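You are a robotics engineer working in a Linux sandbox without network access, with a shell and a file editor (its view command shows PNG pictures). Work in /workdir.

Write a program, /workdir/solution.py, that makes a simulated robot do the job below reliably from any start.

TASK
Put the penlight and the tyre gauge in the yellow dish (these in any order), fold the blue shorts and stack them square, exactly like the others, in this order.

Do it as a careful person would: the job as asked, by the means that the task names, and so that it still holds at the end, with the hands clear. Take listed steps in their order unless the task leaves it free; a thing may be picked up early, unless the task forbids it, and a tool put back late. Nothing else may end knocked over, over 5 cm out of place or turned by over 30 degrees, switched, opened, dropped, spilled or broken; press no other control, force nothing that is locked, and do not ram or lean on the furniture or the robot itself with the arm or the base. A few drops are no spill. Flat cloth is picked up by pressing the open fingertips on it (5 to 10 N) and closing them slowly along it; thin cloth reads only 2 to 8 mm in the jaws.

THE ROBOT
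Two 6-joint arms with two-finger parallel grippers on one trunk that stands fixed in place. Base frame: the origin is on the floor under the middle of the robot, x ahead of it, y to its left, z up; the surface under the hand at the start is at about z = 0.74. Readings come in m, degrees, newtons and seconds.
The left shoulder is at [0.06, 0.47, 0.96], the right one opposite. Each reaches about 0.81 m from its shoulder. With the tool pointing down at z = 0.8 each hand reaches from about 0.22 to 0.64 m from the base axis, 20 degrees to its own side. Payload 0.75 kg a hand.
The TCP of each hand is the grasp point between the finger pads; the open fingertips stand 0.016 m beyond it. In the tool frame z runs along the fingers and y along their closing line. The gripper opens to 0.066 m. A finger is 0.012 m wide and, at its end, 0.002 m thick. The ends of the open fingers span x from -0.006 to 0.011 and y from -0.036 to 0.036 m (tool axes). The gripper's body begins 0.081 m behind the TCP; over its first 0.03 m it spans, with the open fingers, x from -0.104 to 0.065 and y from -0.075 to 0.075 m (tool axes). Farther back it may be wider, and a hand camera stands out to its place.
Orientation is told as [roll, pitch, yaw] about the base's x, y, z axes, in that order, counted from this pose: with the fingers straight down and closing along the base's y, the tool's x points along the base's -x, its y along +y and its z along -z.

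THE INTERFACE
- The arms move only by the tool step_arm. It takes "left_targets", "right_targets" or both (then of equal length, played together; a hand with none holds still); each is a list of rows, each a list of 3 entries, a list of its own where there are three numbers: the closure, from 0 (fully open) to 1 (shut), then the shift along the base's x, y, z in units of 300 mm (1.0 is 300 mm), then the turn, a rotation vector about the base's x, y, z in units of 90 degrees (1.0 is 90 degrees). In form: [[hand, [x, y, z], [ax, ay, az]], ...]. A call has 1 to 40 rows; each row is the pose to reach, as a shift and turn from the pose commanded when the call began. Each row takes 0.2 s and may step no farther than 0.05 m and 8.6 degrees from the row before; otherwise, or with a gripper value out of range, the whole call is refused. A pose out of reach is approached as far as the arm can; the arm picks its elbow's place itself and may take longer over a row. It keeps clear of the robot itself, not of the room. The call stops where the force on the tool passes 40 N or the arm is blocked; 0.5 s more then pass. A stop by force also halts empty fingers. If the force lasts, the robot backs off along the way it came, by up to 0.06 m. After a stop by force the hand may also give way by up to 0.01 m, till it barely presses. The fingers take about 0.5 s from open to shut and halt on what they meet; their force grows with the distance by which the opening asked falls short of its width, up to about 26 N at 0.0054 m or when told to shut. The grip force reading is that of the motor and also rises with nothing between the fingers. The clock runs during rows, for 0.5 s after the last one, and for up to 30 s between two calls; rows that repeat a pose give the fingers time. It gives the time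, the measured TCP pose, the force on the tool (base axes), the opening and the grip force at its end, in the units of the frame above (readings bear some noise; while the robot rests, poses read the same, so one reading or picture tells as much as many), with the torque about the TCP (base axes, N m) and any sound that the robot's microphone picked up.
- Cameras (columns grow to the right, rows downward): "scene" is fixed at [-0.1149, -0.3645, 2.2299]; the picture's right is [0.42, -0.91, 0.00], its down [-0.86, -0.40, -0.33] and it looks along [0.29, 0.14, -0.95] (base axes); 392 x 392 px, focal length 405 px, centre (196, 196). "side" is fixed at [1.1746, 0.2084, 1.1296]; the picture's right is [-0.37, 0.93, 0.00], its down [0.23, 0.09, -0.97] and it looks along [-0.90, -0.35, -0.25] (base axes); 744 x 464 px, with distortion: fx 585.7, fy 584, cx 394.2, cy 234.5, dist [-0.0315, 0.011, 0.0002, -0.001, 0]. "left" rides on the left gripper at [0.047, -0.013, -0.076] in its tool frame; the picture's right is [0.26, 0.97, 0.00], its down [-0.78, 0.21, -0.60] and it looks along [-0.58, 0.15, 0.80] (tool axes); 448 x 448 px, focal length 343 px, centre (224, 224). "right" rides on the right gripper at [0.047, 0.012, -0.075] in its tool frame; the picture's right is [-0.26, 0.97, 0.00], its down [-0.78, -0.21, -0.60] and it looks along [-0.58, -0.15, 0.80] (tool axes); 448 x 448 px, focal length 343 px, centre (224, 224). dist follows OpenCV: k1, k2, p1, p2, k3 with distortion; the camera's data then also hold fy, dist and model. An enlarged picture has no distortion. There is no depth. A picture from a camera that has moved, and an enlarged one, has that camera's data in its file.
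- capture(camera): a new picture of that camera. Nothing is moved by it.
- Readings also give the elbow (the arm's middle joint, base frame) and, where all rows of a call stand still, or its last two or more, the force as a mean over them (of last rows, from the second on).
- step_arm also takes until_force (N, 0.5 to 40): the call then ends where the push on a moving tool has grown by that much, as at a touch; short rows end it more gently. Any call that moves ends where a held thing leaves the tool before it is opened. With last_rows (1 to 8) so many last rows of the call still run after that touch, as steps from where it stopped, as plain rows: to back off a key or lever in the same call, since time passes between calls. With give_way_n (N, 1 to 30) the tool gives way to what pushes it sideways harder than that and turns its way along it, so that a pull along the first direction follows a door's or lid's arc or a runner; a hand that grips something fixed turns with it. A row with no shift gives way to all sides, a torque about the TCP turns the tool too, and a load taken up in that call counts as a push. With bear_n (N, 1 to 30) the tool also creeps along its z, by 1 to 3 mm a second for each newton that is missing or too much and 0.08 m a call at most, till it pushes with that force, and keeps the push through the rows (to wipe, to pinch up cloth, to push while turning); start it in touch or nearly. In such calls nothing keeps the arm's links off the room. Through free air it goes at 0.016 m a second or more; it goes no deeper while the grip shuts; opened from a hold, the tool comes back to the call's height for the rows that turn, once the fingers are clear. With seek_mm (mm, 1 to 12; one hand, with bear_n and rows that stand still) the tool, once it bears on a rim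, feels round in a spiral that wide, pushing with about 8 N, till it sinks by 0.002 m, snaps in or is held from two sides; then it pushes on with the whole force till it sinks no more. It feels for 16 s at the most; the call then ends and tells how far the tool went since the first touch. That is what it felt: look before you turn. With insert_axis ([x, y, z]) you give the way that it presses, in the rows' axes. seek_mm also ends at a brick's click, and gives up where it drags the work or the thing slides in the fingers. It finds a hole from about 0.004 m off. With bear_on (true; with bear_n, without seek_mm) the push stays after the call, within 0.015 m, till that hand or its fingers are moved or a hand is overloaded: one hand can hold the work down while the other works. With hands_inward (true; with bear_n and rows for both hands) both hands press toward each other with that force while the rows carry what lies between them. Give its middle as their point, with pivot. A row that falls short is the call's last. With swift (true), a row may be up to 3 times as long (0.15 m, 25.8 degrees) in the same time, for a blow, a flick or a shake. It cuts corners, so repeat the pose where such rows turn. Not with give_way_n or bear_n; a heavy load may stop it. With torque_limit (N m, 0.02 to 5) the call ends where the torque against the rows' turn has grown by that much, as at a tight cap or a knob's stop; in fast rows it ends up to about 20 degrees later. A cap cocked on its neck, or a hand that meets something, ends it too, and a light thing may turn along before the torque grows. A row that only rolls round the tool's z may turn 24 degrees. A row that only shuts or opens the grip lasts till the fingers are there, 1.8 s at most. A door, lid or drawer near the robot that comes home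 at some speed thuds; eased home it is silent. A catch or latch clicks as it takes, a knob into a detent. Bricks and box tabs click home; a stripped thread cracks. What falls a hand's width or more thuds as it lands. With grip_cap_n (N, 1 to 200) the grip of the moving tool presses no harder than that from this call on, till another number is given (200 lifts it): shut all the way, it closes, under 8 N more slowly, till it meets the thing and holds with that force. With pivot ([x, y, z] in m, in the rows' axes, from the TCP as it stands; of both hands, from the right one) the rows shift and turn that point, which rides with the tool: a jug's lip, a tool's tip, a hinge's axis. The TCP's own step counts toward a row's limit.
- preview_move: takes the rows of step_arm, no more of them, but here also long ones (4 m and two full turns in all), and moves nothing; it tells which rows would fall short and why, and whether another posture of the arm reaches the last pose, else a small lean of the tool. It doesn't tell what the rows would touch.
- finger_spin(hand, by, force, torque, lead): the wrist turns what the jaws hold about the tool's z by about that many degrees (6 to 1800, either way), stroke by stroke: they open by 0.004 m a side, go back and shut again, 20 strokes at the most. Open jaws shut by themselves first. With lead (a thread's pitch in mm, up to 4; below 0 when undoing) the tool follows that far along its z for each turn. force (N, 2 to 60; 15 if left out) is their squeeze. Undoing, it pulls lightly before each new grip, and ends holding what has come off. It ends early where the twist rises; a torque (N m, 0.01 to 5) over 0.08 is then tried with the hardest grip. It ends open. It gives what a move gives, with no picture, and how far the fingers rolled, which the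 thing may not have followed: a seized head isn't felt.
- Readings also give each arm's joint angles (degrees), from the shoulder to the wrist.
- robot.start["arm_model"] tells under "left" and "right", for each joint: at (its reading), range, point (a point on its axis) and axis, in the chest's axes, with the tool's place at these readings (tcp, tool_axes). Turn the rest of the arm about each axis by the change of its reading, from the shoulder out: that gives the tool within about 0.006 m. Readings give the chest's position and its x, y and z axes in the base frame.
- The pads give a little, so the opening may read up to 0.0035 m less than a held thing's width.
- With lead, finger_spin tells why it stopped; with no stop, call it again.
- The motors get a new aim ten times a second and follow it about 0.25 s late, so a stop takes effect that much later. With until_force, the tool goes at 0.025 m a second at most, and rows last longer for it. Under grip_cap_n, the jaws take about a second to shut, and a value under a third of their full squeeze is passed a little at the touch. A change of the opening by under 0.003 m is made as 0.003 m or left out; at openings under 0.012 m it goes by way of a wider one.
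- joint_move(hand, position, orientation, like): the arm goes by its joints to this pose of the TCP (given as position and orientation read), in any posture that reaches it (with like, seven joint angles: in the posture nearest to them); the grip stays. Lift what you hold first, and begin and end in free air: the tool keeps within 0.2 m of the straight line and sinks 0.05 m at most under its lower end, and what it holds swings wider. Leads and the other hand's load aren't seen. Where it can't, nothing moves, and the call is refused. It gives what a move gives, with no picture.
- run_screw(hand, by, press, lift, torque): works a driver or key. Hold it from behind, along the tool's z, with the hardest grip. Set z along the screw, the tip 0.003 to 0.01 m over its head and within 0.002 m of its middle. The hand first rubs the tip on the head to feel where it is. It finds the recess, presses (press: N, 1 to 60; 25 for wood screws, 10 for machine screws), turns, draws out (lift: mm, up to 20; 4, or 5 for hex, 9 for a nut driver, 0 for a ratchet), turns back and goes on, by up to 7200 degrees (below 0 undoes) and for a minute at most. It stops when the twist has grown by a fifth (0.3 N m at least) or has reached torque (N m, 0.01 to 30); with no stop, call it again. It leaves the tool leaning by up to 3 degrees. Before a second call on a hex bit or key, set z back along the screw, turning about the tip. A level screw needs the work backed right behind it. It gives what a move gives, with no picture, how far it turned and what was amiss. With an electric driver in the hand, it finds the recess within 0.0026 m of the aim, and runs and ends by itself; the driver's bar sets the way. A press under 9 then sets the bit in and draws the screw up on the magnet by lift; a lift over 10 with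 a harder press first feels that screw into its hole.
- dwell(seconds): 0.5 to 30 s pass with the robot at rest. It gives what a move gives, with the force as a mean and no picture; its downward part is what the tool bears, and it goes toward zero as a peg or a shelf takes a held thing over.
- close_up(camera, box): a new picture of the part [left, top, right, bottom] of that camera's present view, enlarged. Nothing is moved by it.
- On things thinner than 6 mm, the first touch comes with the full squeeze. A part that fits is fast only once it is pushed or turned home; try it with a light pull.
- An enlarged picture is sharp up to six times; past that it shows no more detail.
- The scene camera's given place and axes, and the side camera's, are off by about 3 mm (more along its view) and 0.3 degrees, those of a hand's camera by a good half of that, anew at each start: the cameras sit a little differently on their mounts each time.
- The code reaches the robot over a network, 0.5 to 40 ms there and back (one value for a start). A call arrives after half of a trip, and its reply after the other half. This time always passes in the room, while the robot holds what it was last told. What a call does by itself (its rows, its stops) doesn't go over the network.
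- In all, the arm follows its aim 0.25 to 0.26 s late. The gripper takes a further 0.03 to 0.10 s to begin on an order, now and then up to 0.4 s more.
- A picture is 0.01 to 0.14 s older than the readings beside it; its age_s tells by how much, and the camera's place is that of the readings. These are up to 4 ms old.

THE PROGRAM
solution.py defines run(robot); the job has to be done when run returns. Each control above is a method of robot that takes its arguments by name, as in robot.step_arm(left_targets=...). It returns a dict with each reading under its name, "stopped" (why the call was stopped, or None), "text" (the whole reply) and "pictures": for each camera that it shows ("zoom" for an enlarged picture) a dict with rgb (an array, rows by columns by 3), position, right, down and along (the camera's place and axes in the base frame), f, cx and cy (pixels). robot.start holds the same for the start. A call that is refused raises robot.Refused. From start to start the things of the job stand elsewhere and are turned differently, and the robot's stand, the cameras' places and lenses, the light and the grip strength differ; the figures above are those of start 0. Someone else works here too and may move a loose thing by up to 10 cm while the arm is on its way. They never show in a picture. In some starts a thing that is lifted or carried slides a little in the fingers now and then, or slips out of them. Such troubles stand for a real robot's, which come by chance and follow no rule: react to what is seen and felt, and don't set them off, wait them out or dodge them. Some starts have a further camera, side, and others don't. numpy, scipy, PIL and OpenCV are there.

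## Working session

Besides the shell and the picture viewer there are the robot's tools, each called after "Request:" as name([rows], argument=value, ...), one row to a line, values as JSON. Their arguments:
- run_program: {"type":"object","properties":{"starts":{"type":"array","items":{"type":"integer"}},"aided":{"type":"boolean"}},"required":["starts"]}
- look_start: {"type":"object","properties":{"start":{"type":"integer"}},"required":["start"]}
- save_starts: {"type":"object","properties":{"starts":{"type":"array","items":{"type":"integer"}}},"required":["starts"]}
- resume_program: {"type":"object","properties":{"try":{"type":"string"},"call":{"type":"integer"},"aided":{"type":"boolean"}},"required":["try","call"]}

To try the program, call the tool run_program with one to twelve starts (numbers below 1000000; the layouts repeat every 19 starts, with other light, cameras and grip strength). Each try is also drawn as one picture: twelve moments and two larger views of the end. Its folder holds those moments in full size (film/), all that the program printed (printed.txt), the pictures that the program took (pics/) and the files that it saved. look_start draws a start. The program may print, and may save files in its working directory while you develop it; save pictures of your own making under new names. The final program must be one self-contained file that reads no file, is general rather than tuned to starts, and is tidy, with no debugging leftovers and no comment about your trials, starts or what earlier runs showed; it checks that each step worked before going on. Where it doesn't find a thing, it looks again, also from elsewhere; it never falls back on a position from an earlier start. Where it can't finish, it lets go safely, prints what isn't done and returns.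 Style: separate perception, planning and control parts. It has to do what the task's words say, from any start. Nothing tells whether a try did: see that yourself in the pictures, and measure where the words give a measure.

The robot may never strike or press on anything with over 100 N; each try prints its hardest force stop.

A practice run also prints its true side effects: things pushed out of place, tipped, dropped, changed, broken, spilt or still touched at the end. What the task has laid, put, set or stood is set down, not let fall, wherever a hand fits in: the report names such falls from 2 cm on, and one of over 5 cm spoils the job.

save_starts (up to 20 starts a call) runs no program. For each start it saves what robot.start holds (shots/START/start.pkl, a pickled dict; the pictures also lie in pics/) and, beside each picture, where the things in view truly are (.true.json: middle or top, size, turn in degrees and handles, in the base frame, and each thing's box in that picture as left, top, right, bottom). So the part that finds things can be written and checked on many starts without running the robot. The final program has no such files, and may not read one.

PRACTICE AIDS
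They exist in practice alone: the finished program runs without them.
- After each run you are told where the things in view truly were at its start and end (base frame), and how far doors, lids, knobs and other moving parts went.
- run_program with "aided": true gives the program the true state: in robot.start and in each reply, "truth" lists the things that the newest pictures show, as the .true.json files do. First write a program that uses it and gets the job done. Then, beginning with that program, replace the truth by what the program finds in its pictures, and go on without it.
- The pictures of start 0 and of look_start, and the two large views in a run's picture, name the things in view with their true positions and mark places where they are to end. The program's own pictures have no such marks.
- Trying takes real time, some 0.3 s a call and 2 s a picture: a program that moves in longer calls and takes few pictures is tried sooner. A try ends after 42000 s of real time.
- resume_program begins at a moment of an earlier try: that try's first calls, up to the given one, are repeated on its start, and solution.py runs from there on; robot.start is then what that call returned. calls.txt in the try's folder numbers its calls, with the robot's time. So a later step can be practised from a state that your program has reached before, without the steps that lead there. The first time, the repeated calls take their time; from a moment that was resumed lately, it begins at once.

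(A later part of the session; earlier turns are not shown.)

```bash
cd /workdir && sed -n 312,322p src/a_geometry.py; sed -n 1,25p src/a_plans.py; cat src/b_perception.py src/b_qcloth.py
```

```text
    choices = []
    for height, bulge in ((0.16, 0.0), (0.17, -0.08), (0.10, 0.03), (0.08, 0.08)):
        ways = {hand: poses_along(hand, starts[hand], goal, arc(hand, starts[hand].position, goal.position, bulge),
                                  TABLE + height) for hand, goal in goals.items()}
        waypoints = [dict(zip(ways, poses)) for poses in zip(*ways.values())]
        pairs = [[{**starts, **waypoint}[hand] for hand in HANDS] for waypoint in waypoints]
        choices.append((min(clearance(left.position, left.axes[None], right.position, right.axes[None]).item()
                            for left, right in pairs), waypoints))
        if choices[-1][0] > 0.02:
            break
    return max(choices, key=lambda choice: choice[0])[1]


# ----------------------------------------------------------------------------
# Planning: places for the rigid things
# ----------------------------------------------------------------------------

def touches(box, point, margin):
    return bool((np.abs(box.frame.local(point)) < np.array([box.length, box.width]) / 2 + margin).all())


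def lies_in(thing, dish):
    ends = thing.frame.world([(-thing.length / 2, 0), (thing.length / 2, 0)])
    return all(touches(dish, end, -0.005) for end in ends)


def picking_hand(thing):
    return "right" if distance(thing.frame.origin, SHOULDER["right"]) < 0.595 else "left"


def relay_place(table, tray, neighbour):
    """A free place near the table's edge that both hands reach."""
    places = [np.array([max(table.near + x, 0.275), y]) for x in (0.06, 0.09, 0.12) for y in np.arange(-0.1, 0.06, 0.02)]

    def cost(place):
        crowding = 0.3 * (touches(tray, place, 0.06) + touches(neighbour, place, 0.06))


# ----------------------------------------------------------------------------
# Perception
# ----------------------------------------------------------------------------

Table = namedtuple("Table", "near left right front")
Look = namedtuple("Look", "colour height length width")

LOOKS = {
    "penlight": Look("red", 0.018, 0.066, 0.024),
    "tyre gauge": Look("green", 0.016, 0.069, 0.024),
    "dish": Look("yellow", 0.025, 0.150, 0.104),
}
TRAY_HEIGHT = 0.045

COLOURS = {
    "blue": lambda red, green, blue: blue - red > 0.16 * (blue + 10),
    "red": lambda red, green, blue: red > 1.65 * np.maximum(green, blue) + 5,
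    "green": lambda red, green, blue: green > 1.17 * np.maximum(red, blue) + 3,
    "yellow": lambda red, green, blue: (blue < 0.66 * np.minimum(red, green)) & (green > 0.6 * red) & (red > 80),
}
# Corners of a wedge that encloses a finger, from its inner face in the tool frame.
FINGER = np.array([(x, y, z) for z, xs, ys in ((0.017, (-0.007, 0.012), (-0.001, 0.004)),
                                               (-0.055, (-0.028, 0.028), (-0.001, 0.028))) for x in xs for y in ys])
HELD_THING = np.array([(x, y, z) for x in (-0.05, 0.05) for y in (-0.015, 0.015) for z in (-0.006, 0.016)])


def project(picture, points):
    """Pixels (column, row) of points in the base frame, and their depths."""
    offset = np.asarray(points, float) - picture["position"]
    depth = offset @ picture["along"]
    scale = picture["f"] / np.maximum(depth, 1e-3)
    return np.stack([picture["cx"] + scale * (offset @ picture["right"]),
                     picture["cy"] + scale * (offset @ picture["down"])], -1), depth


def gripper_silhouette(picture, position, axes, opening, holding):
    """The pixels of a hand camera's picture that its own fingers cover, and the thing that they hold."""
    covered = np.zeros(picture["rgb"].shape[:2], np.uint8)
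    for corners in [(FINGER + (0, opening / 2, 0)) * (1, side, 1) for side in (1, -1)] + [HELD_THING] * holding:
        pixels, _ = project(picture, position + corners @ axes.T)
        cv2.fillConvexPoly(covered, cv2.convexHull(pixels.astype(np.int32)), 1)
    return covered


class TopView:
    """A picture laid out on a level plane; columns run along x and rows along y."""

    def __init__(self, picture, centre, half, z=TABLE, cell=0.002, covered=None):
        self.picture, self.cell, self.z = picture, cell, z
        self.eye = np.asarray(picture["position"])
        self.centre = np.asarray(centre, float)[:2]
        self.origin = self.centre - half
        steps = np.arange(int(2 * half / cell) + 1) * cell
        xs, ys = np.meshgrid(self.origin[0] + steps, self.origin[1] + steps)
        self.points = np.stack([xs, ys], -1)
        pixels, depth = project(picture, np.stack([xs, ys, np.full_like(xs, z)], -1))
        pixels = (pixels - 0.5).astype(np.float32)
        rows, columns = picture["rgb"].shape[:2]
        self.framed = (depth > 0.02) & (pixels >= 0).all(-1) & (pixels <= (columns - 1, rows - 1)).all(-1)
        self.seen = self.framed if covered is None else self.framed & (cv2.remap(covered, pixels, None, cv2.INTER_NEAREST) == 0)
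        self.rgb = cv2.remap(picture["rgb"].astype(np.float32), pixels, None, cv2.INTER_LINEAR,
                             borderMode=cv2.BORDER_REPLICATE)
        self.channels = np.moveaxis(cv2.GaussianBlur(self.rgb, (0, 0), 0.8), -1, 0)

    def world(self, pixels):
        return self.origin + np.asarray(pixels, float) * self.cell

    def pixels(self, points):
        return (np.asarray(points, float)[..., :2] - self.origin) / self.cell

    def sample(self, image, points):
        columns, rows = np.moveaxis(np.clip(np.rint(self.pixels(points)).astype(int), 0, len(image) - 1), -1, 0)
        return image[rows, columns]

    def coloured(self, colour):
        return COLOURS[colour](*self.channels) & self.seen

    def warmth(self):
        red, _, blue = self.channels
        return (red - blue) / (red + blue + 10)

    def within(self, point, radius):
        return np.linalg.norm(self.points - np.asarray(point)[:2], axis=-1) < radius

    def grown(self, mask, margin):
        """The mask, widened by a margin or narrowed by a negative one."""
        if margin < 0:
            return ndimage.distance_transform_edt(mask) * self.cell > -margin
        return ndimage.distance_transform_edt(~mask) * self.cell <= margin if mask.any() else mask

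    def area(self, mask):
        return mask.sum() * self.cell ** 2

    def beneath(self, depth):
        """Where the points at this depth under the plane appear."""
        return self.points + (self.eye[:2] - self.points) * depth / (self.eye[2] - self.z + depth)

    def behind(self, z):
        """What the view's points hide, or show, on the plane at another height."""
        return self.points + (self.points - self.eye[:2]) * (self.z - z) / (self.eye[2] - self.z)

    def top_face(self, mask, height):
        """The silhouette of an upright thing without the sides that the camera sees."""
        return mask & self.sample(mask | ~self.seen, self.beneath(height))

    def box(self, mask):
        """The smallest rectangle round a patch, headed along its length."""
        centre, sides, angle = cv2.minAreaRect(np.argwhere(mask)[:, ::-1].astype(np.float32))
        frame = Frame(self.world(centre), wrapped(angle + (90 if sides[1] > sides[0] else 0), 180))
        return Box(frame, (max(sides) + 1) * self.cell, (min(sides) + 1) * self.cell)


def largest_patch(mask):
    labels, count = ndimage.label(mask)
    return labels == 1 + np.argmax(np.bincount(labels.ravel())[1:]) if count else mask


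def fit_outline(view, mask, corners, guesses, hidden=None):
    """The frame in which an outline best matches a patch, and the mean distance between their edges."""
    clear = view.grown(view.seen if hidden is None else view.seen & ~hidden, -3 * view.cell)
    edge = (mask ^ ndimage.binary_erosion(mask)) & clear
    if not edge.any():
        return guesses[0], np.inf
    gaps = ndimage.distance_transform_edt(~edge) * view.cell * np.where(mask, -1, 1) - view.cell / 2
    outline = along_outline(corners)
    middle = outline.mean(axis=0)

    def misfit(pose, shown):
        points = Frame(pose[:2], pose[2] * 500).world(outline[shown] - middle)
        return ndimage.map_coordinates(gaps, view.pixels(points).T[::-1], order=1, mode="nearest")

    def refined(frame):
        for _ in range(3):
            shown = view.sample(clear, frame.world(outline))
            if shown.sum() < 10:
                return frame, np.inf
            guess = np.array([*frame.world(middle), frame.angle / 500])
            fit = optimize.least_squares(lambda pose: np.append(misfit(pose, shown), 0.3 * (pose - guess)), guess,
                                         loss="soft_l1", f_scale=0.003, x_scale=0.01, max_nfev=25)
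            frame = Frame(Frame(fit.x[:2], fit.x[2] * 500).world(-middle), wrapped(fit.x[2] * 500))
        return frame, float(np.abs(fit.fun).mean())

    return min(map(refined, guesses), key=lambda result: result[1])


def table_patch(view):
    """The table's top, with all that stands on it, and the warmth of its colour."""
    warmth, brightness = view.warmth(), view.channels[0]
    ahead = view.seen & view.within((0.55, 0.0), 0.35) & (warmth > 0.04)
    usual = np.median(warmth[ahead])
    bare = view.seen & (np.abs(warmth - usual) < 0.5 * usual) & (brightness > 0.6 * np.median(brightness[ahead]))
    bare = largest_patch(view.grown(bare, -0.015))
    hull = cv2.convexHull(np.argwhere(view.grown(bare, 0.015))[:, ::-1].astype(np.int32))
    return cv2.fillConvexPoly(np.zeros(bare.shape, np.uint8), hull, 1) > 0, usual


def find_thing(view, name, allowed=True):
    """The rectangle round a thing that is known by its colour, or None unless it shows as a whole."""
    look = LOOKS[name]
    mask = view.coloured(look.colour) & allowed
    mask = mask & largest_patch(view.grown(mask, 0.006))
    mask = view.top_face(ndimage.binary_fill_holes(mask), look.height if name == "dish" else 0.0)
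    if mask.sum() < 3:
        return None
    box = view.box(mask)
    whole = 0.8 * look.length < box.length < 1.4 * look.length and look.width - 0.012 < box.width < look.width + 0.025
    return box if whole else None


def refind_dish(view, dish):
    """The dish's frame from the hand that holds a thing over it, or None if it has gone."""
    hidden = view.coloured("red") | ndimage.binary_fill_holes(view.coloured("green"))
    shown = view.seen & ~view.grown(hidden, 0.002)
    yellow = COLOURS["yellow"](*view.channels) & view.framed
    evidence = np.where(yellow, 1.0, -1.0 * shown).astype(np.float32)
    pull = 0.002 * np.linalg.norm(view.points - dish.frame.origin, axis=-1) / view.cell ** 2
    scores = []
    for turn in np.arange(-15, 16, 3.0):
        local = Frame(view.centre, dish.frame.angle + turn).local(view.points)
        inside = (np.abs(local) < (dish.length / 2, dish.width / 2)).all(axis=-1).astype(np.float32)
        score = cv2.filter2D(evidence, -1, inside, borderType=cv2.BORDER_CONSTANT) - pull
        scores.append((score.max(), Frame(view.points.reshape(-1, 2)[np.argmax(score)], dish.frame.angle + turn)))
    score, frame = max(scores, key=lambda entry: entry[0])
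    return frame if view.area(yellow) > 0.0006 and score > 0.5 * yellow.sum() - pull.max() / 2 else None


def find_tray(view, table_warmth, on_table, expected=None):
    """The rectangle of the tray's rim, or None."""
    grey = view.seen & on_table & (view.warmth() < 0.6 * table_warmth)
    core = largest_patch(view.grown(ndimage.binary_fill_holes(view.grown(grey, 0.004)), -0.03))
    if not core.any():
        return None
    rim = view.top_face(view.grown(core, 0.026) | ~on_table, TRAY_HEIGHT) & view.grown(core, 0.03)
    box = view.box(rim)
    if expected:
        hidden = view.grown(~on_table, 0.01) | view.grown(view.coloured("blue"), 0.004)
        guesses = [expected.frame, Frame(box.frame.origin, expected.frame.angle)]
        box = expected._replace(frame=fit_outline(view, rim, rectangle(expected.length, expected.width), guesses, hidden)[0])
    return box if 0.15 < box.width < box.length < 0.4 else None


class Cameras:
    def __init__(self, robot, arms):
        self.robot, self.arms = robot, arms
        self.scene = self.picture("scene")

    def picture(self, camera):
        return self.robot.capture(camera=camera)["pictures"][camera]

    def overview(self):
        return TopView(self.picture("scene"), (0.6, 0.0), 1.1, TABLE + 0.01, 0.004)

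    def top_view(self, centre, half, z=TABLE, cell=0.002):
        """The surroundings of a point, from an enlarged scene picture."""
        middle, depth = project(self.scene, at(centre, z))
        size = np.array(self.scene["rgb"].shape[1::-1])
        reach = min(half * self.scene["f"] / depth, size.min() // 2)
        middle = np.clip(middle, reach, size - reach)
        box = [int(value) for value in (*(middle - reach), *(middle + reach))]
        return TopView(self.robot.close_up(camera="scene", box=box)["pictures"]["zoom"], centre, half, z, cell)

    def hand_view(self, hand, centre, half, z=TABLE, cell=0.001, holding=False):
        picture, arms = self.picture(hand), self.arms
        covered = gripper_silhouette(picture, arms.position(hand), arms.axes(hand), arms.opening(hand), holding)
        return TopView(picture, centre, half, z, cell, covered)


Tip = namedtuple("Tip", "point inward sharpness")


def inward_at(view, cloth, point, radius):
    return unit(view.points[cloth & view.within(point, radius)].mean(axis=0) - point)


def cloth_tips(view, cloth, bare, radius=0.022):
    """Corners of the cloth's silhouette that stand out over bare ground."""
    size = int(radius / view.cell)
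    disk = cv2.getStructuringElement(cv2.MORPH_ELLIPSE, (2 * size + 1,) * 2).astype(np.float32)
    cloth = view.grown(view.grown(cloth, -0.003), 0.003)
    share = cv2.filter2D((bare & ~cloth).astype(np.float32), -1, disk / disk.sum())
    share *= cloth & ~ndimage.binary_erosion(cloth)
    peaks = (share > 0.53) & (share < 0.8) & (share == ndimage.maximum_filter(share, 2 * size))
    return [Tip(point, inward_at(view, cloth, point, radius), sharpness)
            for point, sharpness in zip(view.points[peaks], share[peaks])]


def tip_near(view, point, radius=0.03):
    """The cloth's corner close to where it is expected, or None."""
    cloth = view.coloured("blue")
    tips = cloth_tips(view, cloth, view.seen, 0.016)
    tips = [tip for tip in tips if distance(tip.point, point) < radius]
    return max(tips, key=lambda tip: tip.sharpness - 4 * distance(tip.point, point), default=None)


def farthest_tip(view, cloth, way):
    """Where the cloth's silhouette reaches farthest in a direction, or None if there is none."""
    cloth = view.grown(largest_patch(view.grown(cloth, -0.003)), 0.003)
    point = max(view.points[cloth], key=lambda point: point @ way, default=None)
    return None if point is None else Tip(point, inward_at(view, cloth, point, 0.025), 1.0)


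def run_end(view, mask, start, way, longest):
    """How far a patch goes on from a point in it."""
    steps = np.arange(0, longest, view.cell)
    inside = view.sample(mask, start + steps[:, None] * way)
    return longest if inside.all() else steps[np.argmin(inside)]


def inner_hem_corners(view, cloth, guess):
    """The corners of the left and right leg beside the gap between them, or None."""
    brightness = view.channels[2]
    size = int(0.014 / view.cell) | 1
    cloth = cloth & (brightness > 0.68 * ndimage.grey_closing(brightness, (size, size)))
    cloth = view.grown(view.grown(cloth, -0.003), 0.003)
    local = guess.local(view.points)
    across = cv2.morphologyEx(cloth.astype(np.uint8), cv2.MORPH_CLOSE, np.ones((int(0.08 / view.cell) | 1, 1), np.uint8),
                              borderType=cv2.BORDER_CONSTANT, borderValue=0) > 0
    gap = across & ~cloth & view.seen & (np.abs(local) < (0.14, 0.1)).all(axis=-1)
    labels, count = ndimage.label(ndimage.binary_dilation(gap))
    patches = [gap & (labels == label) for label in range(1, count + 1)]
    gap = max(patches, key=lambda patch: np.ptp(local[patch][:, 0]), default=None)
    if gap is None or np.ptp(local[gap][:, 0]) < 0.015:
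        return None
    points = local[gap]
    end = points[:, 0].max()
    mouth = points[np.abs(points[:, 0] - max(end - 0.018, points[:, 0].min())) < 0.004]
    corners = []
    for side, edge in ((1, mouth[:, 1].max()), (-1, mouth[:, 1].min())):
        start = guess.world((mouth[0, 0], edge + side * 0.013))
        corners.append(guess.world((mouth[0, 0] + run_end(view, cloth, start, direction(guess.angle), 0.06), edge)))
    return np.array(corners)


def edge_point(view, mask, frame, start, angle, longest=0.3):
    """Where a patch ends on the way from a point of a frame along one of its headings."""
    start, way = frame.world(start), direction(frame.angle + angle)
    return start + way * run_end(view, mask, start, way, longest)


def fit_garment(view, mask, outline, angles, hidden=None):
    """Fits an outline to a patch of cloth, trying it at several headings."""
    centre = view.points[mask].mean(axis=0)
    middle = along_outline(outline).mean(axis=0)
    return fit_outline(view, mask, outline, [Frame(Frame(centre, angle).world(-middle), angle) for angle in angles], hidden)


def measure_strip(view, cloth):
    """The frame of the halved shorts, from the waist end of their fold, and how well they match their outline."""
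    frame, misfit = fit_garment(view, cloth, HALVED, (-90,))
    first, last = (edge_point(view, cloth, frame, (along, 0.12), -90) for along in (0.04, 0.23))
    frame = Frame(first, heading(last - first))
    waist = frame.local(edge_point(view, cloth, frame, (0.06, 0.09), 180))[0]
    return Frame(frame.world((waist, 0)), frame.angle), misfit


def strip_edge(view, cloth, strip, along, side):
    """How far from the strip's fold its outer edge (side 1) or its inner edge (side -1) lies."""
    return strip.local(edge_point(view, cloth, strip, (along, 0.13), 90 * side))[1]


def measure_pack(view, cloth, hidden, angle):
    """The tightest rectangle round the twice folded shorts, and how well they match their outline."""
    points, boxes = view.points[view.grown(view.grown(cloth, -0.004), 0.004)], []
    for frame in (Frame(np.zeros(2), angle + turn) for turn in np.arange(-7, 7.1, 0.5)):
        local = frame.local(points)
        low, high = local.min(axis=0), local.max(axis=0)
        boxes.append(Box(Frame(frame.world((low + high) / 2), frame.angle), *(high - low)))
    return min(boxes, key=lambda box: box.length + box.width), fit_garment(view, cloth, FOLDED, (angle,), hidden)[1]


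def measure_stack(view):
    """The rectangle round the pile and all that lies on it."""
    cloth = view.grown(largest_patch(view.grown(view.coloured("blue"), -0.004)), 0.004)
    return view.box(view.top_face(cloth, PILE_TOP - TABLE - 0.01))
```

```bash
cd /workdir && cat src/c_control.py
```

```text
# ----------------------------------------------------------------------------
# Control
# ----------------------------------------------------------------------------

ROW_STEP, ROW_TURN = 0.048, 8.0
SHUT = 1.0
EMPTY = 0.0006
PARKING = {hand: Goal(SHOULDER[hand] + (0.05, 0.26 * SIDE[hand], 0.04), tool_axes(45.0 * SIDE[hand])) for hand in HANDS}


def closure_for(opening):
    return float(np.clip(1 - opening / FULL_OPENING, 0, 1))


def stiffness(hand, point):
    """Newtons for each metre that the hand is told to go beyond what it touches."""
    return np.interp(distance(point, SHOULDER[hand]), [0.35, 0.5, 0.7], [1800, 1200, 550])


class Arms:
    """Moves the arms through absolute poses and keeps track of what they were told."""

    def __init__(self, robot):
        self.robot = robot
        self.readings = robot.start if "left_position" in robot.start else robot.dwell(seconds=0.5)
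        self.aim = {hand: Goal(self.position(hand), self.axes(hand), closure_for(self.opening(hand))) for hand in HANDS}
        self.parked_error = {}

    def position(self, hand):
        return np.array(self.readings[hand + "_position"])

    def axes(self, hand):
        return Rotation.from_euler("xyz", self.readings[hand + "_orientation"], degrees=True).as_matrix() @ DOWN

    def force(self, hand):
        return np.array(self.readings[hand + "_contact_force"])

    def torque(self, hand):
        return np.array(self.readings[hand + "_wrist_torque"])

    def opening(self, hand):
        return self.readings[hand + "_opening"]

    def grip_force(self, hand):
        return self.readings[hand + "_grip_force"]

    def error(self, hand):
        return self.position(hand) - self.aim[hand].position

    def move(self, *waypoints, step=ROW_STEP, hold=0, **options):
        """Goes through waypoints, each a Goal per hand. Tells whether the last was reached."""
        hands = [hand for hand in HANDS if any(hand in waypoint for waypoint in waypoints)]
        rows = [{hand: self.aim[hand] for hand in hands}]
        for waypoint in waypoints:
            rows += self._rows_between(rows[-1], waypoint, step)
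        rows = rows[1:] + rows[-1:] * hold
        return all(self._play(rows[first:first + 40], options) for first in range(0, len(rows), 40))

    @staticmethod
    def _rows_between(start, waypoint, step):
        end = {hand: Goal(*(old if new is None else new for old, new in zip(goal, waypoint.get(hand, Goal()))))
               for hand, goal in start.items()}
        count = int(np.ceil(max(max(np.linalg.norm(end[hand].position - goal.position) / step,
                                    angle_between(end[hand].axes, goal.axes) / ROW_TURN, 1) for hand, goal in start.items())))
        return [{hand: blend(goal, end[hand], share)._replace(closure=goal.closure + share * (end[hand].closure - goal.closure))
                 for hand, goal in start.items()} for share in np.arange(1, count + 1) / count]

    def _play(self, rows, options):
        targets = {}
        for hand in rows[0]:
            origin = self.aim[hand]
            targets[hand + "_targets"] = [
                [float(np.clip(row[hand].closure, 0, 1)), ((row[hand].position - origin.position) / 0.3).tolist(),
                 (Rotation.from_matrix(row[hand].axes @ origin.axes.T).as_rotvec() / (np.pi / 2)).tolist()]
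                for row in rows]
        self.readings = self.robot.step_arm(**targets, **options)
        shortfall = re.search(r"\(row (\d+):[^)]*short by ([\d.]+) m", self.readings["text"])
        reached = not self.readings["stopped"] and "out of reach" not in self.readings["text"]
        for hand, goal in rows[-1].items():
            if reached:
                self.aim[hand] = goal
            elif shortfall and not self.readings["stopped"] and float(shortfall[2]) < 0.012:
                self.aim[hand] = rows[int(shortfall[1]) - 1][hand]
            else:
                self.aim[hand] = Goal(self.position(hand), self.axes(hand), goal.closure)
        return reached

    def orient(self, positions, options):
        """Picks orientations for some hands that keep them clear of each other and of a hand that holds still."""
        still = {hand: self.aim[hand] for hand in HANDS if hand not in options}
        return choose_orientations({**positions, **{hand: aim.position for hand, aim in still.items()}},
                                   {**options, **{hand: (aim.axes[None], np.zeros(1)) for hand, aim in still.items()}})

    def carry(self, *places, **options):
        """Goes through places, each a (position, yaw[, lean]) per hand, leaning the tool as the reach demands."""
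        waypoints = []
        for place in places:
            before = waypoints[-1] if waypoints else self.aim
            positions = {hand: np.array(wish[0], float) for hand, wish in place.items()}
            axes = self.orient(positions, {
                hand: carry_options(hand, positions[hand], *wish[1:], before=before[hand]) for hand, wish in place.items()})
            waypoints.append({hand: Goal(positions[hand], axes[hand]) for hand in place})
        return self.move(*waypoints, **options)

    def travel(self, goals):
        """Takes hands to poses by way of free air."""
        if all(distance(self.aim[hand].position, goal.position) < 0.07
               and angle_between(self.aim[hand].axes, goal.axes) < 60 for hand, goal in goals.items()):
            return self.move(goals)
        return self.move(*free_ways(self.aim, goals))

    def shift(self, offsets, closure=None, **options):
        return self.move({hand: Goal(self.aim[hand].position + offset, None, closure)
                          for hand, offset in offsets.items()}, **options)

    def settle(self, positions, tolerance=0.004):
        """Brings the hands to positions as they are read, against the joints' friction."""
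        for _ in range(3):
            offsets = {hand: position - self.position(hand) for hand, position in positions.items()}
            if max(map(np.linalg.norm, offsets.values())) < tolerance or not self.shift(offsets):
                break

    def set_closure(self, hands, *closures, **options):
        return self.move(*({hand: Goal(closure=closure) for hand in hands} for closure in closures), **options)

    def withdraw(self, hands, height=0.07):
        """Draws the hands back along their fingers."""
        return self.shift({hand: -height * self.aim[hand].axes[:, 2] + 0.02 * UP for hand in hands})

    def is_parked(self, hand):
        return distance(self.aim[hand].position, PARKING[hand].position) < 0.06

    def park(self, hands=HANDS):
        """Swings hands out of the scene camera's view of the table, unless they are shut on something."""
        goals = {hand: PARKING[hand] for hand in hands if self.aim[hand].closure < 0.95 and not self.is_parked(hand)}
        if goals and self.travel(goals):
            for hand in goals:
                self._allow_for_creep(hand)

    def _allow_for_creep(self, hand):
        """Bearing on something shifts the robot's own aim, which shows as a changed error at the parking place."""
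        creep = self.error(hand) - self.parked_error.setdefault(hand, self.error(hand))
        if np.linalg.norm(creep) > 0.01:
            self.aim[hand] = self.aim[hand]._replace(position=self.aim[hand].position + creep)


Pinch = namedtuple("Pinch", "point line opening freedom", defaults=(0.045, 40))


class Hands:
    """Takes hold of things and of cloth, and lets them go."""

    PRESS = 11.0
    GRIP = 28.0

    def __init__(self, arms):
        self.arms = arms

    def hover(self, pinches, later_turn=0.0, height=0.04, setback=0.0):
        """Brings the fingers over the points, closing along the lines."""
        arms = self.arms
        axes = arms.orient({hand: pinch.point + FINGERTIP * UP for hand, pinch in pinches.items()}, {
            hand: pinch_options(hand, pinch.point, pinch.line, pinch.freedom, later_turn) for hand, pinch in pinches.items()})
        goals = {}
        for hand, pinch in pinches.items():
            position = pinch.point + height * UP + axes[hand] @ (setback, 0, -FINGERTIP)
            goals[hand] = Goal(position, axes[hand], None if pinch.opening is None else closure_for(pinch.opening))
        return arms.travel(goals)

    def fingertips(self, hand):
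        return self.arms.position(hand) + FINGERTIP * self.arms.axes(hand)[:, 2]

    def holds(self):
        return {hand: self.fingertips(hand) for hand in HANDS}

    def tool_place(self, hand, point):
        """Where the tool stands when its fingertips are at a point."""
        return point - FINGERTIP * self.arms.axes(hand)[:, 2]

    def lower(self, hand, point, clear=0.035):
        """Takes the fingertips to a point from straight above, or until they touch; tells how far above it they end."""
        arms, place = self.arms, self.tool_place(hand, point)
        arms.settle({hand: place + clear * UP}, 0.003)
        arms.shift({hand: place - arms.position(hand) + 0.005 * UP}, step=0.012)
        for _ in range(8):
            offset = place - arms.position(hand)
            if offset[2] > -0.002 or arms.force(hand)[2] > 6 or not arms.shift({hand: np.clip(offset, -0.006, 0.006)}):
                break
        if arms.force(hand)[2] > 6:
            arms.shift({hand: 0.003 * UP})
        return arms.position(hand)[2] - place[2]

    def shut(self, hands):
        """Shuts the fingers, and once more from a little wider where the grip stays weak."""
        arms = self.arms
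        for again in range(3):
            if again:
                arms.move({hand: Goal(closure=closure_for(arms.opening(hand) + 0.004)) for hand in hands})
            if not arms.set_closure(hands, SHUT, grip_cap_n=self.GRIP):
                arms.set_closure(hands, SHUT)
            hands = [hand for hand in hands if arms.opening(hand) > EMPTY and arms.grip_force(hand) < 15]
            if not hands:
                break

    def let_go(self, hand, margin=0.008):
        """Opens just enough to free a thing and rises off it."""
        self.arms.set_closure([hand], closure_for(self.arms.opening(hand) + margin))
        self.arms.withdraw([hand])

    def press(self, points, force=PRESS, level=False):
        """Presses the fingertips on the cloth; if asked, so that both of them bear."""
        arms = self.arms
        aim = {hand: self.tool_place(hand, point) - arms.error(hand) * [0.7, 0.7, 0] - 0.7 * force / stiffness(hand, point) * UP
               for hand, point in points.items()}
        arms.move({hand: Goal(at(aim[hand], arms.aim[hand].position[2])) for hand in aim},
                  {hand: Goal(aim[hand] + 0.018 * UP) for hand in aim}, {hand: Goal(aim[hand]) for hand in aim}, step=0.02)
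        self._bear(points, force)
        if level:
            for angle in (4.0, 2.0, 1.0):
                self._roll_level(points, angle)
            self._bear(points, force)

    def _bear(self, points, force):
        arms = self.arms
        for _ in range(5):
            lacks = {hand: force - arms.force(hand)[2] for hand, point in points.items()
                     if arms.force(hand)[2] < force - 1.5 and self.fingertips(hand)[2] > point[2] - 0.018}
            gaps = {hand: max(self.fingertips(hand)[2] - points[hand][2], 0) * (lack > force - 3) for hand, lack in lacks.items()}
            if not lacks or not arms.shift({hand: -min(gaps[hand] + (lack + 1) / stiffness(hand, points[hand]), 0.015) * UP
                                            for hand, lack in lacks.items()}):
                break

    def _roll_level(self, points, angle):
        """Lifts the fingers, rolls them the way the wrist's torque shows, and presses again."""
        arms, goals, lifts = self.arms, {}, {}
        for hand, point in points.items():
            aim = arms.aim[hand]
            torque = arms.torque(hand) - FINGERTIP * np.cross(arms.axes(hand)[:, 2], arms.force(hand))
            position = aim.position + 0.6 * at(point - self.fingertips(hand), 0)
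            rolled = rolled_about_tips(position, aim.axes, angle * np.sign(torque @ hinge_of(aim.axes)))
            slack = min(posture(hand, rolled[0] + rise * UP, rolled[1]).slack for rise in (-0.01, 0.07))
            goals[hand] = Goal(*rolled) if slack > 0.5 else Goal(aim.position, aim.axes)
            lifts[hand] = (max(arms.error(hand)[2], 0) + 0.03) * UP
        raised = {hand: goal._replace(position=goal.position + lifts[hand]) for hand, goal in goals.items()}
        arms.move({hand: Goal(arms.aim[hand].position + lifts[hand]) for hand in goals}, raised, raised, goals, step=0.025)

    def pinch(self, points, least=EMPTY, deeper=None, lift=0.025, force=PRESS, level=True, tug=False):
        """Gathers cloth under the hovering fingers and lifts it; tells whether each hand holds at least this thickness.

        With a step for each hand that leads deeper into the cloth, a thin hold is put back and tried again there.
        """
        arms, points, thin = self.arms, dict(points), list(points)
        closures = {hand: arms.aim[hand].closure for hand in points}
        for again in range(4 if deeper else 1):
            if again:
                self.put_back({hand: points[hand] for hand in thin}, closures)
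                points.update({hand: points[hand] + at(deeper[hand], 0) / again for hand in thin})
            self.press({hand: points[hand] for hand in thin}, force + again, level and not again)
            self.shut(thin)
            arms.move({hand: Goal(arms.position(hand) + lift * UP) for hand in thin}, step=0.02)
            if tug and all(arms.opening(hand) > least for hand in points):
                self.tug()
            thin = [hand for hand in points if not least < arms.opening(hand) < 0.025]
            if not thin:
                break
        return not thin

    def tug(self):
        """Pulls the hands apart for a moment, which draws out layers that are barely caught."""
        before = {hand: Goal(self.arms.aim[hand].position) for hand in HANDS}
        self.stretch(self.span() + 0.04, 10.0)
        self.arms.move(before)
        self.tighten(HANDS)

    def put_back(self, points, closures):
        """Sets pinched cloth down where it was, and smooths it by opening the fingers on it."""
        self.press(points, 6.0)
        self.arms.move({hand: Goal(closure=closures[hand]) for hand in points})
        self.arms.move({hand: Goal(self.tool_place(hand, point) + 0.05 * UP) for hand, point in points.items()})

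    def approach(self, hand, path, height, way=None):
        """Brings the shut fingers over the start of a path, in a posture that can follow it."""
        axes = self.arms.orient({hand: path[0] + FINGERTIP * UP}, {hand: path_options(hand, path, way)})[hand]
        self.arms.travel({hand: Goal(path[0] + height * UP - FINGERTIP * axes[:, 2], axes, 0.9)})

    def drag(self, hand, path, force=6.0):
        """Presses the fingers on something flat and takes it along a path."""
        arms = self.arms
        self.approach(hand, path, 0.045)
        self.press({hand: path[0]}, force + 3)
        lead = arms.aim[hand].position - at(self.fingertips(hand) - path[0], 0) - path[0]
        arms.move(*({hand: Goal(point + lead)} for point in path[1:]), step=0.025, bear_n=force)
        arms.shift({hand: at(path[-1] - self.fingertips(hand), 0)}, bear_n=force)
        arms.withdraw([hand], 0.09)

    def push(self, hand, start, end, tips_first=True):
        """Moves the fingertips just above the table from one point to another, and tells where they got."""
        arms, way = self.arms, at(unit((end - start)[:2]), 0)
        self.approach(hand, [start, end], 0.08, way[:2] if tips_first else None)
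        self.lower(hand, start, 0.06)
        arms.shift({hand: at(end - self.fingertips(hand) - 0.004 * way, 0)}, step=0.02)
        for _ in range(3):
            offset = end - self.fingertips(hand)
            if offset @ way < 0.002 or not arms.shift({hand: at(offset, max(offset[2], -0.004))}):
                break
        reached = self.fingertips(hand)
        arms.shift({hand: -0.035 * way + 0.01 * UP})
        arms.withdraw([hand], 0.09)
        return reached

    def slide(self, hand, offset, turn):
        """Moves what is gripped over the table, leaning along the fingers' faces as the reach demands."""
        arms = self.arms
        point, line = self.fingertips(hand) + offset, heading(arms.aim[hand].axes[:, 1]) + turn
        axes, cost = pinch_options(hand, point, line, 0, tilt=tilt_of(arms.aim[hand].axes))
        cost = cost + 1000 * (axes[:, :, 1] @ arms.aim[hand].axes[:, 1] < 0)
        axes = arms.orient({hand: point}, {hand: (axes, cost)})[hand]
        arms.move({hand: Goal(point - FINGERTIP * axes[:, 2] - arms.error(hand), axes)}, step=0.025)

    def holds_cloth(self, hand):
        return self.arms.aim[hand].closure > 0.94 and EMPTY < self.arms.opening(hand) < 0.025

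    def holds_thing(self, hand):
        return 0.012 < self.arms.opening(hand) < 0.036

    def tighten(self, hands):
        weak = [hand for hand in hands if self.holds_cloth(hand) and self.arms.grip_force(hand) < 15]
        if weak:
            self.arms.set_closure(weak, 0.95, SHUT)

    def span(self):
        return float(np.linalg.norm(self.arms.position("left") - self.arms.position("right")))

    def stretch(self, longest, pull=7.5):
        """Moves the hands apart until the cloth is taut, and gives the span."""
        arms = self.arms
        while self.span() < longest:
            apart = unit(arms.position("left") - arms.position("right"))
            if (arms.force("right") - arms.force("left")) @ apart / 2 > pull:
                arms.shift({hand: -0.004 * SIDE[hand] * apart for hand in HANDS})
                break
            if not arms.shift({hand: 0.012 * SIDE[hand] * apart for hand in HANDS}):
                break
        return self.span()

    def lay(self, places):
        """Takes what hangs from both hands to a first place, lets it settle and lays it through the others."""
        for _ in range(3):
            laid = self.arms.carry(places[0], hold=4) and self.arms.carry(*places[1:], step=0.035)
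            if not all(map(self.holds_cloth, HANDS)):
                raise Setback("the shorts slip out of the fingers")
            if laid:
                return
        raise Setback("the arms do not get through the laying")

    def release(self, hands, opening=0.045):
        self.arms.set_closure(hands, closure_for(opening))
        self.arms.withdraw(hands, 0.06)
```

```bash
cd /workdir && cat src/d_things.py src/e_job.py
```

```text
# ----------------------------------------------------------------------------
# The job: finding things, and the rigid ones
# ----------------------------------------------------------------------------

class Workplace:
    """The robot at the table, and where things were last seen."""

    def __init__(self, robot):
        self.arms = Arms(robot)
        self.hands = Hands(self.arms)
        self.arms.park()
        self.cameras = Cameras(robot, self.arms)
        self.survey = self.cameras.overview()
        self.top, self.warmth = table_patch(self.survey)
        xs, ys = self.survey.points[self.top].T
        near = np.percentile(xs, 0.2) + 0.005
        self.table = Table(near, left=np.percentile(ys, 99.8), right=np.percentile(ys, 0.2), front=max(near + 0.025, 0.26))
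        self.last_seen = {}
        self.tray = None
        self.pile = None

    def on_table(self, view):
        return self.survey.sample(self.top, view.behind(self.survey.z))

    def look_for(self, name):
        """Finds a small thing, first where it was last and then all over the table."""
        patch = largest_patch(self.survey.coloured(LOOKS[name].colour) & self.top)
        hint = self.last_seen.get(name, self.survey.points[patch].mean(axis=0) if patch.any() else None)
        tiles = [(self.table.near + x, self.table.left - y) for x in (0.2, 0.55) for y in (0.3, 0.7, 1.1)]
        looks = [(self.look_from_above, hint, 0.16), (self.look_by_hand, hint, 0.2)] if hint is not None else []
        looks += [(look, tile, 0.3) for look in (self.look_from_above, self.look_by_hand) for tile in tiles]
        for look, centre, half in looks:
            box = look(name, centre, half)
            if box:
                self.last_seen[name] = box.frame.origin
                return box
        raise Setback(f"the {name} is not to be seen")

    def look_from_above(self, name, centre, half):
        self.arms.park()
        view = self.cameras.top_view(centre, half, TABLE + LOOKS[name].height)
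        return find_thing(view, name, self.on_table(view))

    def look_by_hand(self, name, centre, half):
        view = self.view_by_hand(centre, half, TABLE + LOOKS[name].height)
        return find_thing(view, name, self.on_table(view))

    def view_by_hand(self, centre, half, z):
        hand = "left" if centre[1] > 0 else "right"
        position = at((np.clip(centre[0], 0.28, 0.42), centre[1]), TABLE + 0.12 + half)
        self.arms.park([other for other in HANDS if other != hand])
        self.arms.travel({hand: Goal(position, tool_axes(0.0, 18.0, 180.0), 0.0)})
        return self.cameras.hand_view(hand, centre, half, z, half / 150)

    def look_at_tray(self):
        """Finds the tray: where it is expected, or else as the largest grey patch on the left."""
        self.arms.park()
        for search in (self.tray is None, True):
            if search:
                view = self.cameras.overview()
                grey = view.grown(self.top & view.seen & (view.warmth() < 0.6 * self.warmth), -0.04)
                grey = largest_patch(grey & (view.points[..., 1] > self.table.left - 0.6))
                if not grey.any():
                    continue
            centre = view.points[grey].mean(axis=0) if search else self.tray.frame.origin
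            view = self.cameras.top_view(centre, 0.27, TABLE + TRAY_HEIGHT)
            box = find_tray(view, self.warmth, self.on_table(view), self.tray)
            if box:
                self.tray = box
                return box
        raise Setback("the tray is not to be seen")

    def look_at_pile(self, expected=None):
        """Finds the pile: where it is expected, or else as the largest blue patch that is not in the tray."""
        self.arms.park()
        expected = expected or self.pile
        if expected:
            centre = expected.world(PILE_MIDDLE)
        else:
            view = self.cameras.overview()
            patch = largest_patch(view.coloured("blue") & self.top & ~view.within(self.tray.frame.origin, 0.22))
            if view.area(patch) < 0.02:
                raise Setback("the pile is not to be seen")
            centre = view.points[patch].mean(axis=0)
        view = self.cameras.top_view(centre, 0.27, PILE_TOP)
        mask = largest_patch(view.coloured("blue") & view.grown(self.on_table(view), 0.06) & view.within(centre, 0.26))
        face = view.top_face(mask, PILE_TOP - TABLE - 0.01)
        angle = expected.angle if expected else 0.0
        frame, misfit = fit_garment(view, face, FOLDED, (angle - 20, angle, angle + 20))
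        if misfit > 0.02:
            raise Setback("the pile is not to be seen")
        self.pile, self.pile_view, self.pile_mask = frame, view, mask
        return frame

    def ground(self, point):
        return PILE_TOP if self.pile_view.sample(self.pile_mask, point) else TABLE

    def beside_pile(self, view):
        """What shows of the shorts in a scene view; against the pile they do not."""
        pile = self.pile_view.sample(self.pile_view.grown(self.pile_mask, 0.004), view.behind(self.pile_view.z))
        return view.coloured("blue") & ~pile

    def look_at_shorts(self, centre, half=0.33, z=TABLE + 0.01, cell=0.002):
        self.arms.park()
        view = self.cameras.top_view(centre, half, z, cell)
        cloth = largest_patch(self.beside_pile(view) & view.grown(self.on_table(view), 0.01))
        if view.area(cloth) < 0.01:
            raise Setback("the shorts are not where they should be")
        return view, cloth

    def find_shorts(self):
        """The middle of the shorts, wherever they lie on the table."""
        self.arms.park()
        for _ in range(2):
            view = self.cameras.overview()
            cloth = largest_patch(view.grown(self.beside_pile(view) & self.top, -0.01))
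            if view.area(cloth) > 0.004:
                return view.points[cloth].mean(axis=0)
        raise Setback("the shorts are not to be seen")


class Tidier:
    """Puts the small things in the dish and shifts the tray."""

    def __init__(self, workplace):
        self.workplace = workplace
        self.arms, self.hands, self.cameras = workplace.arms, workplace.hands, workplace.cameras

    def put_in_dish(self, name, other):
        """Works on until the thing is seen in the dish; the left hand passes on what the right cannot reach."""
        for _ in range(8):
            thing, dish, neighbour = map(self.workplace.look_for, (name, "dish", other))
            if lies_in(thing, dish):
                return
            hand = picking_hand(thing)
            if thing.frame.origin[0] < PLATFORM_EDGE + 0.055:
                self.hands.push(hand, *raking(thing.frame.origin), tips_first=False)
            elif self.pick_up(hand, name, thing.frame):
                relay = relay_place(self.workplace.table, self.workplace.tray, neighbour)
                if hand == "left":
                    self.set_down(hand, relay)
                else:
                    self.lay_in(dish, place_in_dish(dish, neighbour), relay)
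            self.workplace.last_seen[name] = self.arms.position(hand)[:2]
        raise Setback(f"the {name} does not get into the dish")

    def pick_up(self, hand, name, frame):
        ground = self.workplace.ground(frame.origin)
        for _ in range(3):
            self.hands.hover({hand: Pinch(at(frame.origin, ground), frame.angle + 90, 0.052, 45)}, height=0.06, setback=0.025)
            seen = find_thing(self.cameras.hand_view(hand, frame.origin, 0.16, ground + LOOKS[name].height), name)
            if seen is None:
                return False
            moved = distance(seen.frame.origin, frame.origin) > 0.022 or abs(wrapped(seen.frame.angle - frame.angle, 180)) > 12
            frame = seen.frame
            if not moved:
                break
        if not moved and self.hands.lower(hand, at(frame.origin, ground)) < 0.012:
            self.hands.shut([hand])
            if self.hands.holds_thing(hand):
                self.arms.shift({hand: 0.05 * UP}, step=0.025)
                if self.hands.holds_thing(hand):
                    return True
        self.hands.let_go(hand)
        return False

    def carry(self, hand, frame, height=0.045):
        """Carries the held thing low over the table to a place, and tells whether it is still held."""
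        arms, point = self.arms, at(frame.origin, TABLE + height)
        options = pinch_options(hand, point, frame.angle + 90, 0, tilt=tilt_of(arms.axes(hand)))
        axes = arms.orient({hand: point}, {hand: options})[hand]
        goal = Goal(point - FINGERTIP * axes[:, 2], axes)
        points = way_past(self.workplace.tray, arms.aim[hand].position, goal.position)
        poses = poses_along(hand, arms.aim[hand], goal, points, TABLE + 0.05 + FINGERTIP)
        if arms.move(*({hand: pose} for pose in poses)) and self.hands.holds_thing(hand):
            return True
        if self.hands.holds_thing(hand):
            self.hands.lower(hand, at(arms.position(hand), TABLE + 0.004))
        self.hands.let_go(hand)
        return False

    def set_down(self, hand, frame):
        if self.carry(hand, frame):
            self.hands.lower(hand, at(frame.origin, TABLE + 0.003))
            self.hands.let_go(hand, 0.025)

    def lay_in(self, dish, offset, relay):
        """Lays the held thing in the dish, or back on the table if the dish has gone."""
        for _ in range(3):
            if not self.carry("right", Frame(dish.frame.world(offset), dish.frame.angle), 0.088):
                return
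            view = self.cameras.hand_view("right", dish.frame.origin, 0.15, TABLE + LOOKS["dish"].height, 0.0015, True)
            frame = refind_dish(view, dish)
            if frame is None:
                break
            along, across = dish.frame.local(frame.origin)
            if abs(along) < 0.045 and abs(across) < 0.02:
                self.hands.lower("right", at(dish.frame.world(offset + (0, across)), TABLE + 0.009))
                return self.hands.let_go("right")
            dish = dish._replace(frame=frame)
        self.set_down("right", relay)

    def slide_tray(self, goal):
        """Slides the tray to a place by one of its walls."""
        arms, hands = self.arms, self.hands
        for attempt in range(5):
            tray = self.workplace.look_at_tray()
            if distance(tray.frame.origin, goal.origin) < 0.02 + 0.005 * attempt and abs(tray.frame.angle - goal.angle) < 18:
                return
            hold, line = tray_hold(tray, goal)
            wall = at(tray.frame.world(hold), TABLE + TRAY_HEIGHT - 0.018)
            hands.hover({"left": Pinch(wall, tray.frame.angle + line, 0.036 + 0.007 * attempt, 0)}, height=0.06)
            if hands.lower("left", wall) < 0.01:
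                hands.shut(["left"])
                if arms.opening("left") > EMPTY:
                    hands.slide("left", at(goal.world(hold) - wall[:2], 0.003), goal.angle - tray.frame.angle)
                    self.workplace.tray = tray._replace(frame=goal)
            hands.let_go("left", 0.025)
        raise Setback("the tray does not slide to its place")

    def slide_pile(self, goal, tolerance):
        """Drags the pile to a place with a fingertip."""
        dish = self.workplace.look_for("dish")
        for _ in range(6):
            if pile_offset(self.workplace.pile, goal) < tolerance:
                return
            self.hands.drag("right", [at(point, PILE_TOP) for point in plan_drag(self.workplace.pile, goal, dish)])
            self.workplace.look_at_pile(goal)
        raise Setback("the pile does not slide to its place")

    def push_stack(self, goal):
        """Pushes the pile by its sides, which leaves what lies on top alone, and learns where they touch the fingers."""
        workplace, dish, play = self.workplace, self.workplace.look_for("dish"), {}
        for _ in range(16):
            push = plan_push(workplace.pile, goal, dish)
            if push is None:
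                break
            end = push.start + (push.length + play.get(push.side, -0.008)) * push.way
            reached = self.hands.push(push.hand, at(push.start - PUSH_RUN_UP * push.way, PUSH_HEIGHT), at(end, PUSH_HEIGHT))
            pile = workplace.look_at_pile(Frame(workplace.pile.origin + push.length * push.way, workplace.pile.angle))
            moved = (pile.world(push.hold) - push.start) @ push.way
            play[push.side] = np.clip((reached[:2] - push.start) @ push.way - moved, -0.02, 0.02)
        if not lies_near(workplace.pile, goal, 0.04, 25):
            raise Setback("the pile does not get back to its place")


# ----------------------------------------------------------------------------
# The job as a whole
# ----------------------------------------------------------------------------

class Job:
    """Does the steps in their order, and leaves the pile and the tray where they were."""

    FOLDING_TRIES = 8
    PATIENCE = 1500.0

    def __init__(self, robot):
        self.workplace = Workplace(robot)
        self.tidier = Tidier(self.workplace)
        self.spreader = Spreader(self.workplace)
        self.folder = Folder(self.workplace)
        self.tray_home = self.workplace.look_at_tray().frame
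        self.pile_home = self.workplace.look_at_pile()
        self.pile_fetched = False
        self.stacked = False

    def steps(self):
        return [
            ("the penlight is not in the dish", lambda: self.tidier.put_in_dish("penlight", "tyre gauge")),
            ("the tyre gauge is not in the dish", lambda: self.tidier.put_in_dish("tyre gauge", "penlight")),
            ("the shorts are not folded and stacked", self.fold_and_stack),
            ("the pile is not back in its place", self.return_pile),
            ("the tray is not back in its place", self.return_tray),
            ("the dish does not hold both things at the end", self.check_dish),
        ]

    def attempt(self, step):
        """Does a step, and gives the reason if it fails."""
        try:
            step()
        except (Setback, self.workplace.arms.robot.Refused) as failure:
            return str(failure)
        except (ValueError, IndexError):
            return "a picture does not show what it should"
        return None

    def fold_and_stack(self):
        workplace = self.workplace
        self.tidier.slide_tray(tray_aside(workplace.table, workplace.look_at_tray()))
        dish = workplace.look_for("dish")
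        aside, stacking = pile_aside(workplace.table, workplace.look_at_pile(), dish), stacking_place(workplace.table, dish)
        self.tidier.slide_pile(aside, 0.03)
        for tries_left in reversed(range(self.FOLDING_TRIES)):
            reason = self.attempt(self.fold) or self.attempt(lambda: self.stack(stacking))
            if reason is None:
                return
            last = not tries_left or workplace.arms.readings["clock"] > self.PATIENCE
            if self.pile_fetched and not (last and self.stacked):
                self.make_room(aside)
            if last:
                self.spreader.put_down()
                raise Setback(reason)

    def fold(self):
        self.spreader.take_waistband()
        self.folder.halve(self.folder.lay_flat())
        self.folder.fold_across()

    def stack(self, stacking):
        """Brings the pile to where both hands reach over it, and lays the folded shorts on it till they lie square."""
        folder, holds = self.folder, None
        for _ in range(3):
            if self.stacked:
                folder.take_back(holds)
                self.stacked = False
            pack, hold = folder.set_aside(stacking)
            self.pile_fetched = True
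            self.workplace.look_at_pile()
            self.tidier.slide_pile(stacking, 0.02)
            holds = folder.lay_on_pile(pack, hold)
            self.stacked = True
            if folder.lies_square():
                return
        raise Setback("the shorts do not lie square on the pile")

    def make_room(self, aside):
        """Parts the shorts from the pile, and moves the pile out of their way again."""
        self.spreader.take_off_pile()
        self.stacked = False
        self.workplace.look_at_pile()
        self.tidier.slide_pile(aside, 0.03)
        self.pile_fetched = False

    def return_pile(self):
        self.workplace.look_at_pile()
        if self.stacked:
            self.tidier.push_stack(self.pile_home)
        else:
            self.tidier.slide_pile(self.pile_home, 0.025)

    def return_tray(self):
        if not self.stacked and not touches(self.workplace.tray, self.workplace.find_shorts(), 0.0):
            raise Setback("the shorts lie in its way")
        self.tidier.slide_tray(self.tray_home)

    def check_dish(self):
        self.tidier.put_in_dish("penlight", "tyre gauge")
        self.tidier.put_in_dish("tyre gauge", "penlight")

    def clear_hands(self):
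        """Sets down whatever is still held, and takes the hands away."""
        arms, hands = self.workplace.arms, self.workplace.hands
        for hand in HANDS:
            if arms.aim[hand].closure > 0.94:
                if arms.opening(hand) > EMPTY:
                    point = hands.fingertips(hand)
                    arms.shift({hand: (self.workplace.ground(point) + 0.02 - point[2]) * UP}, step=0.03)
                hands.let_go(hand, 0.02)
        arms.park()


def run(robot):
    try:
        job = Job(robot)
    except (Setback, robot.Refused) as failure:
        print(f"Nothing is done: {failure}.")
        return
    for shortcoming, step in job.steps():
        reason = job.attempt(step)
        job.attempt(job.clear_hands)
        if reason:
            print(f"Not done: {shortcoming} ({reason}).")
```

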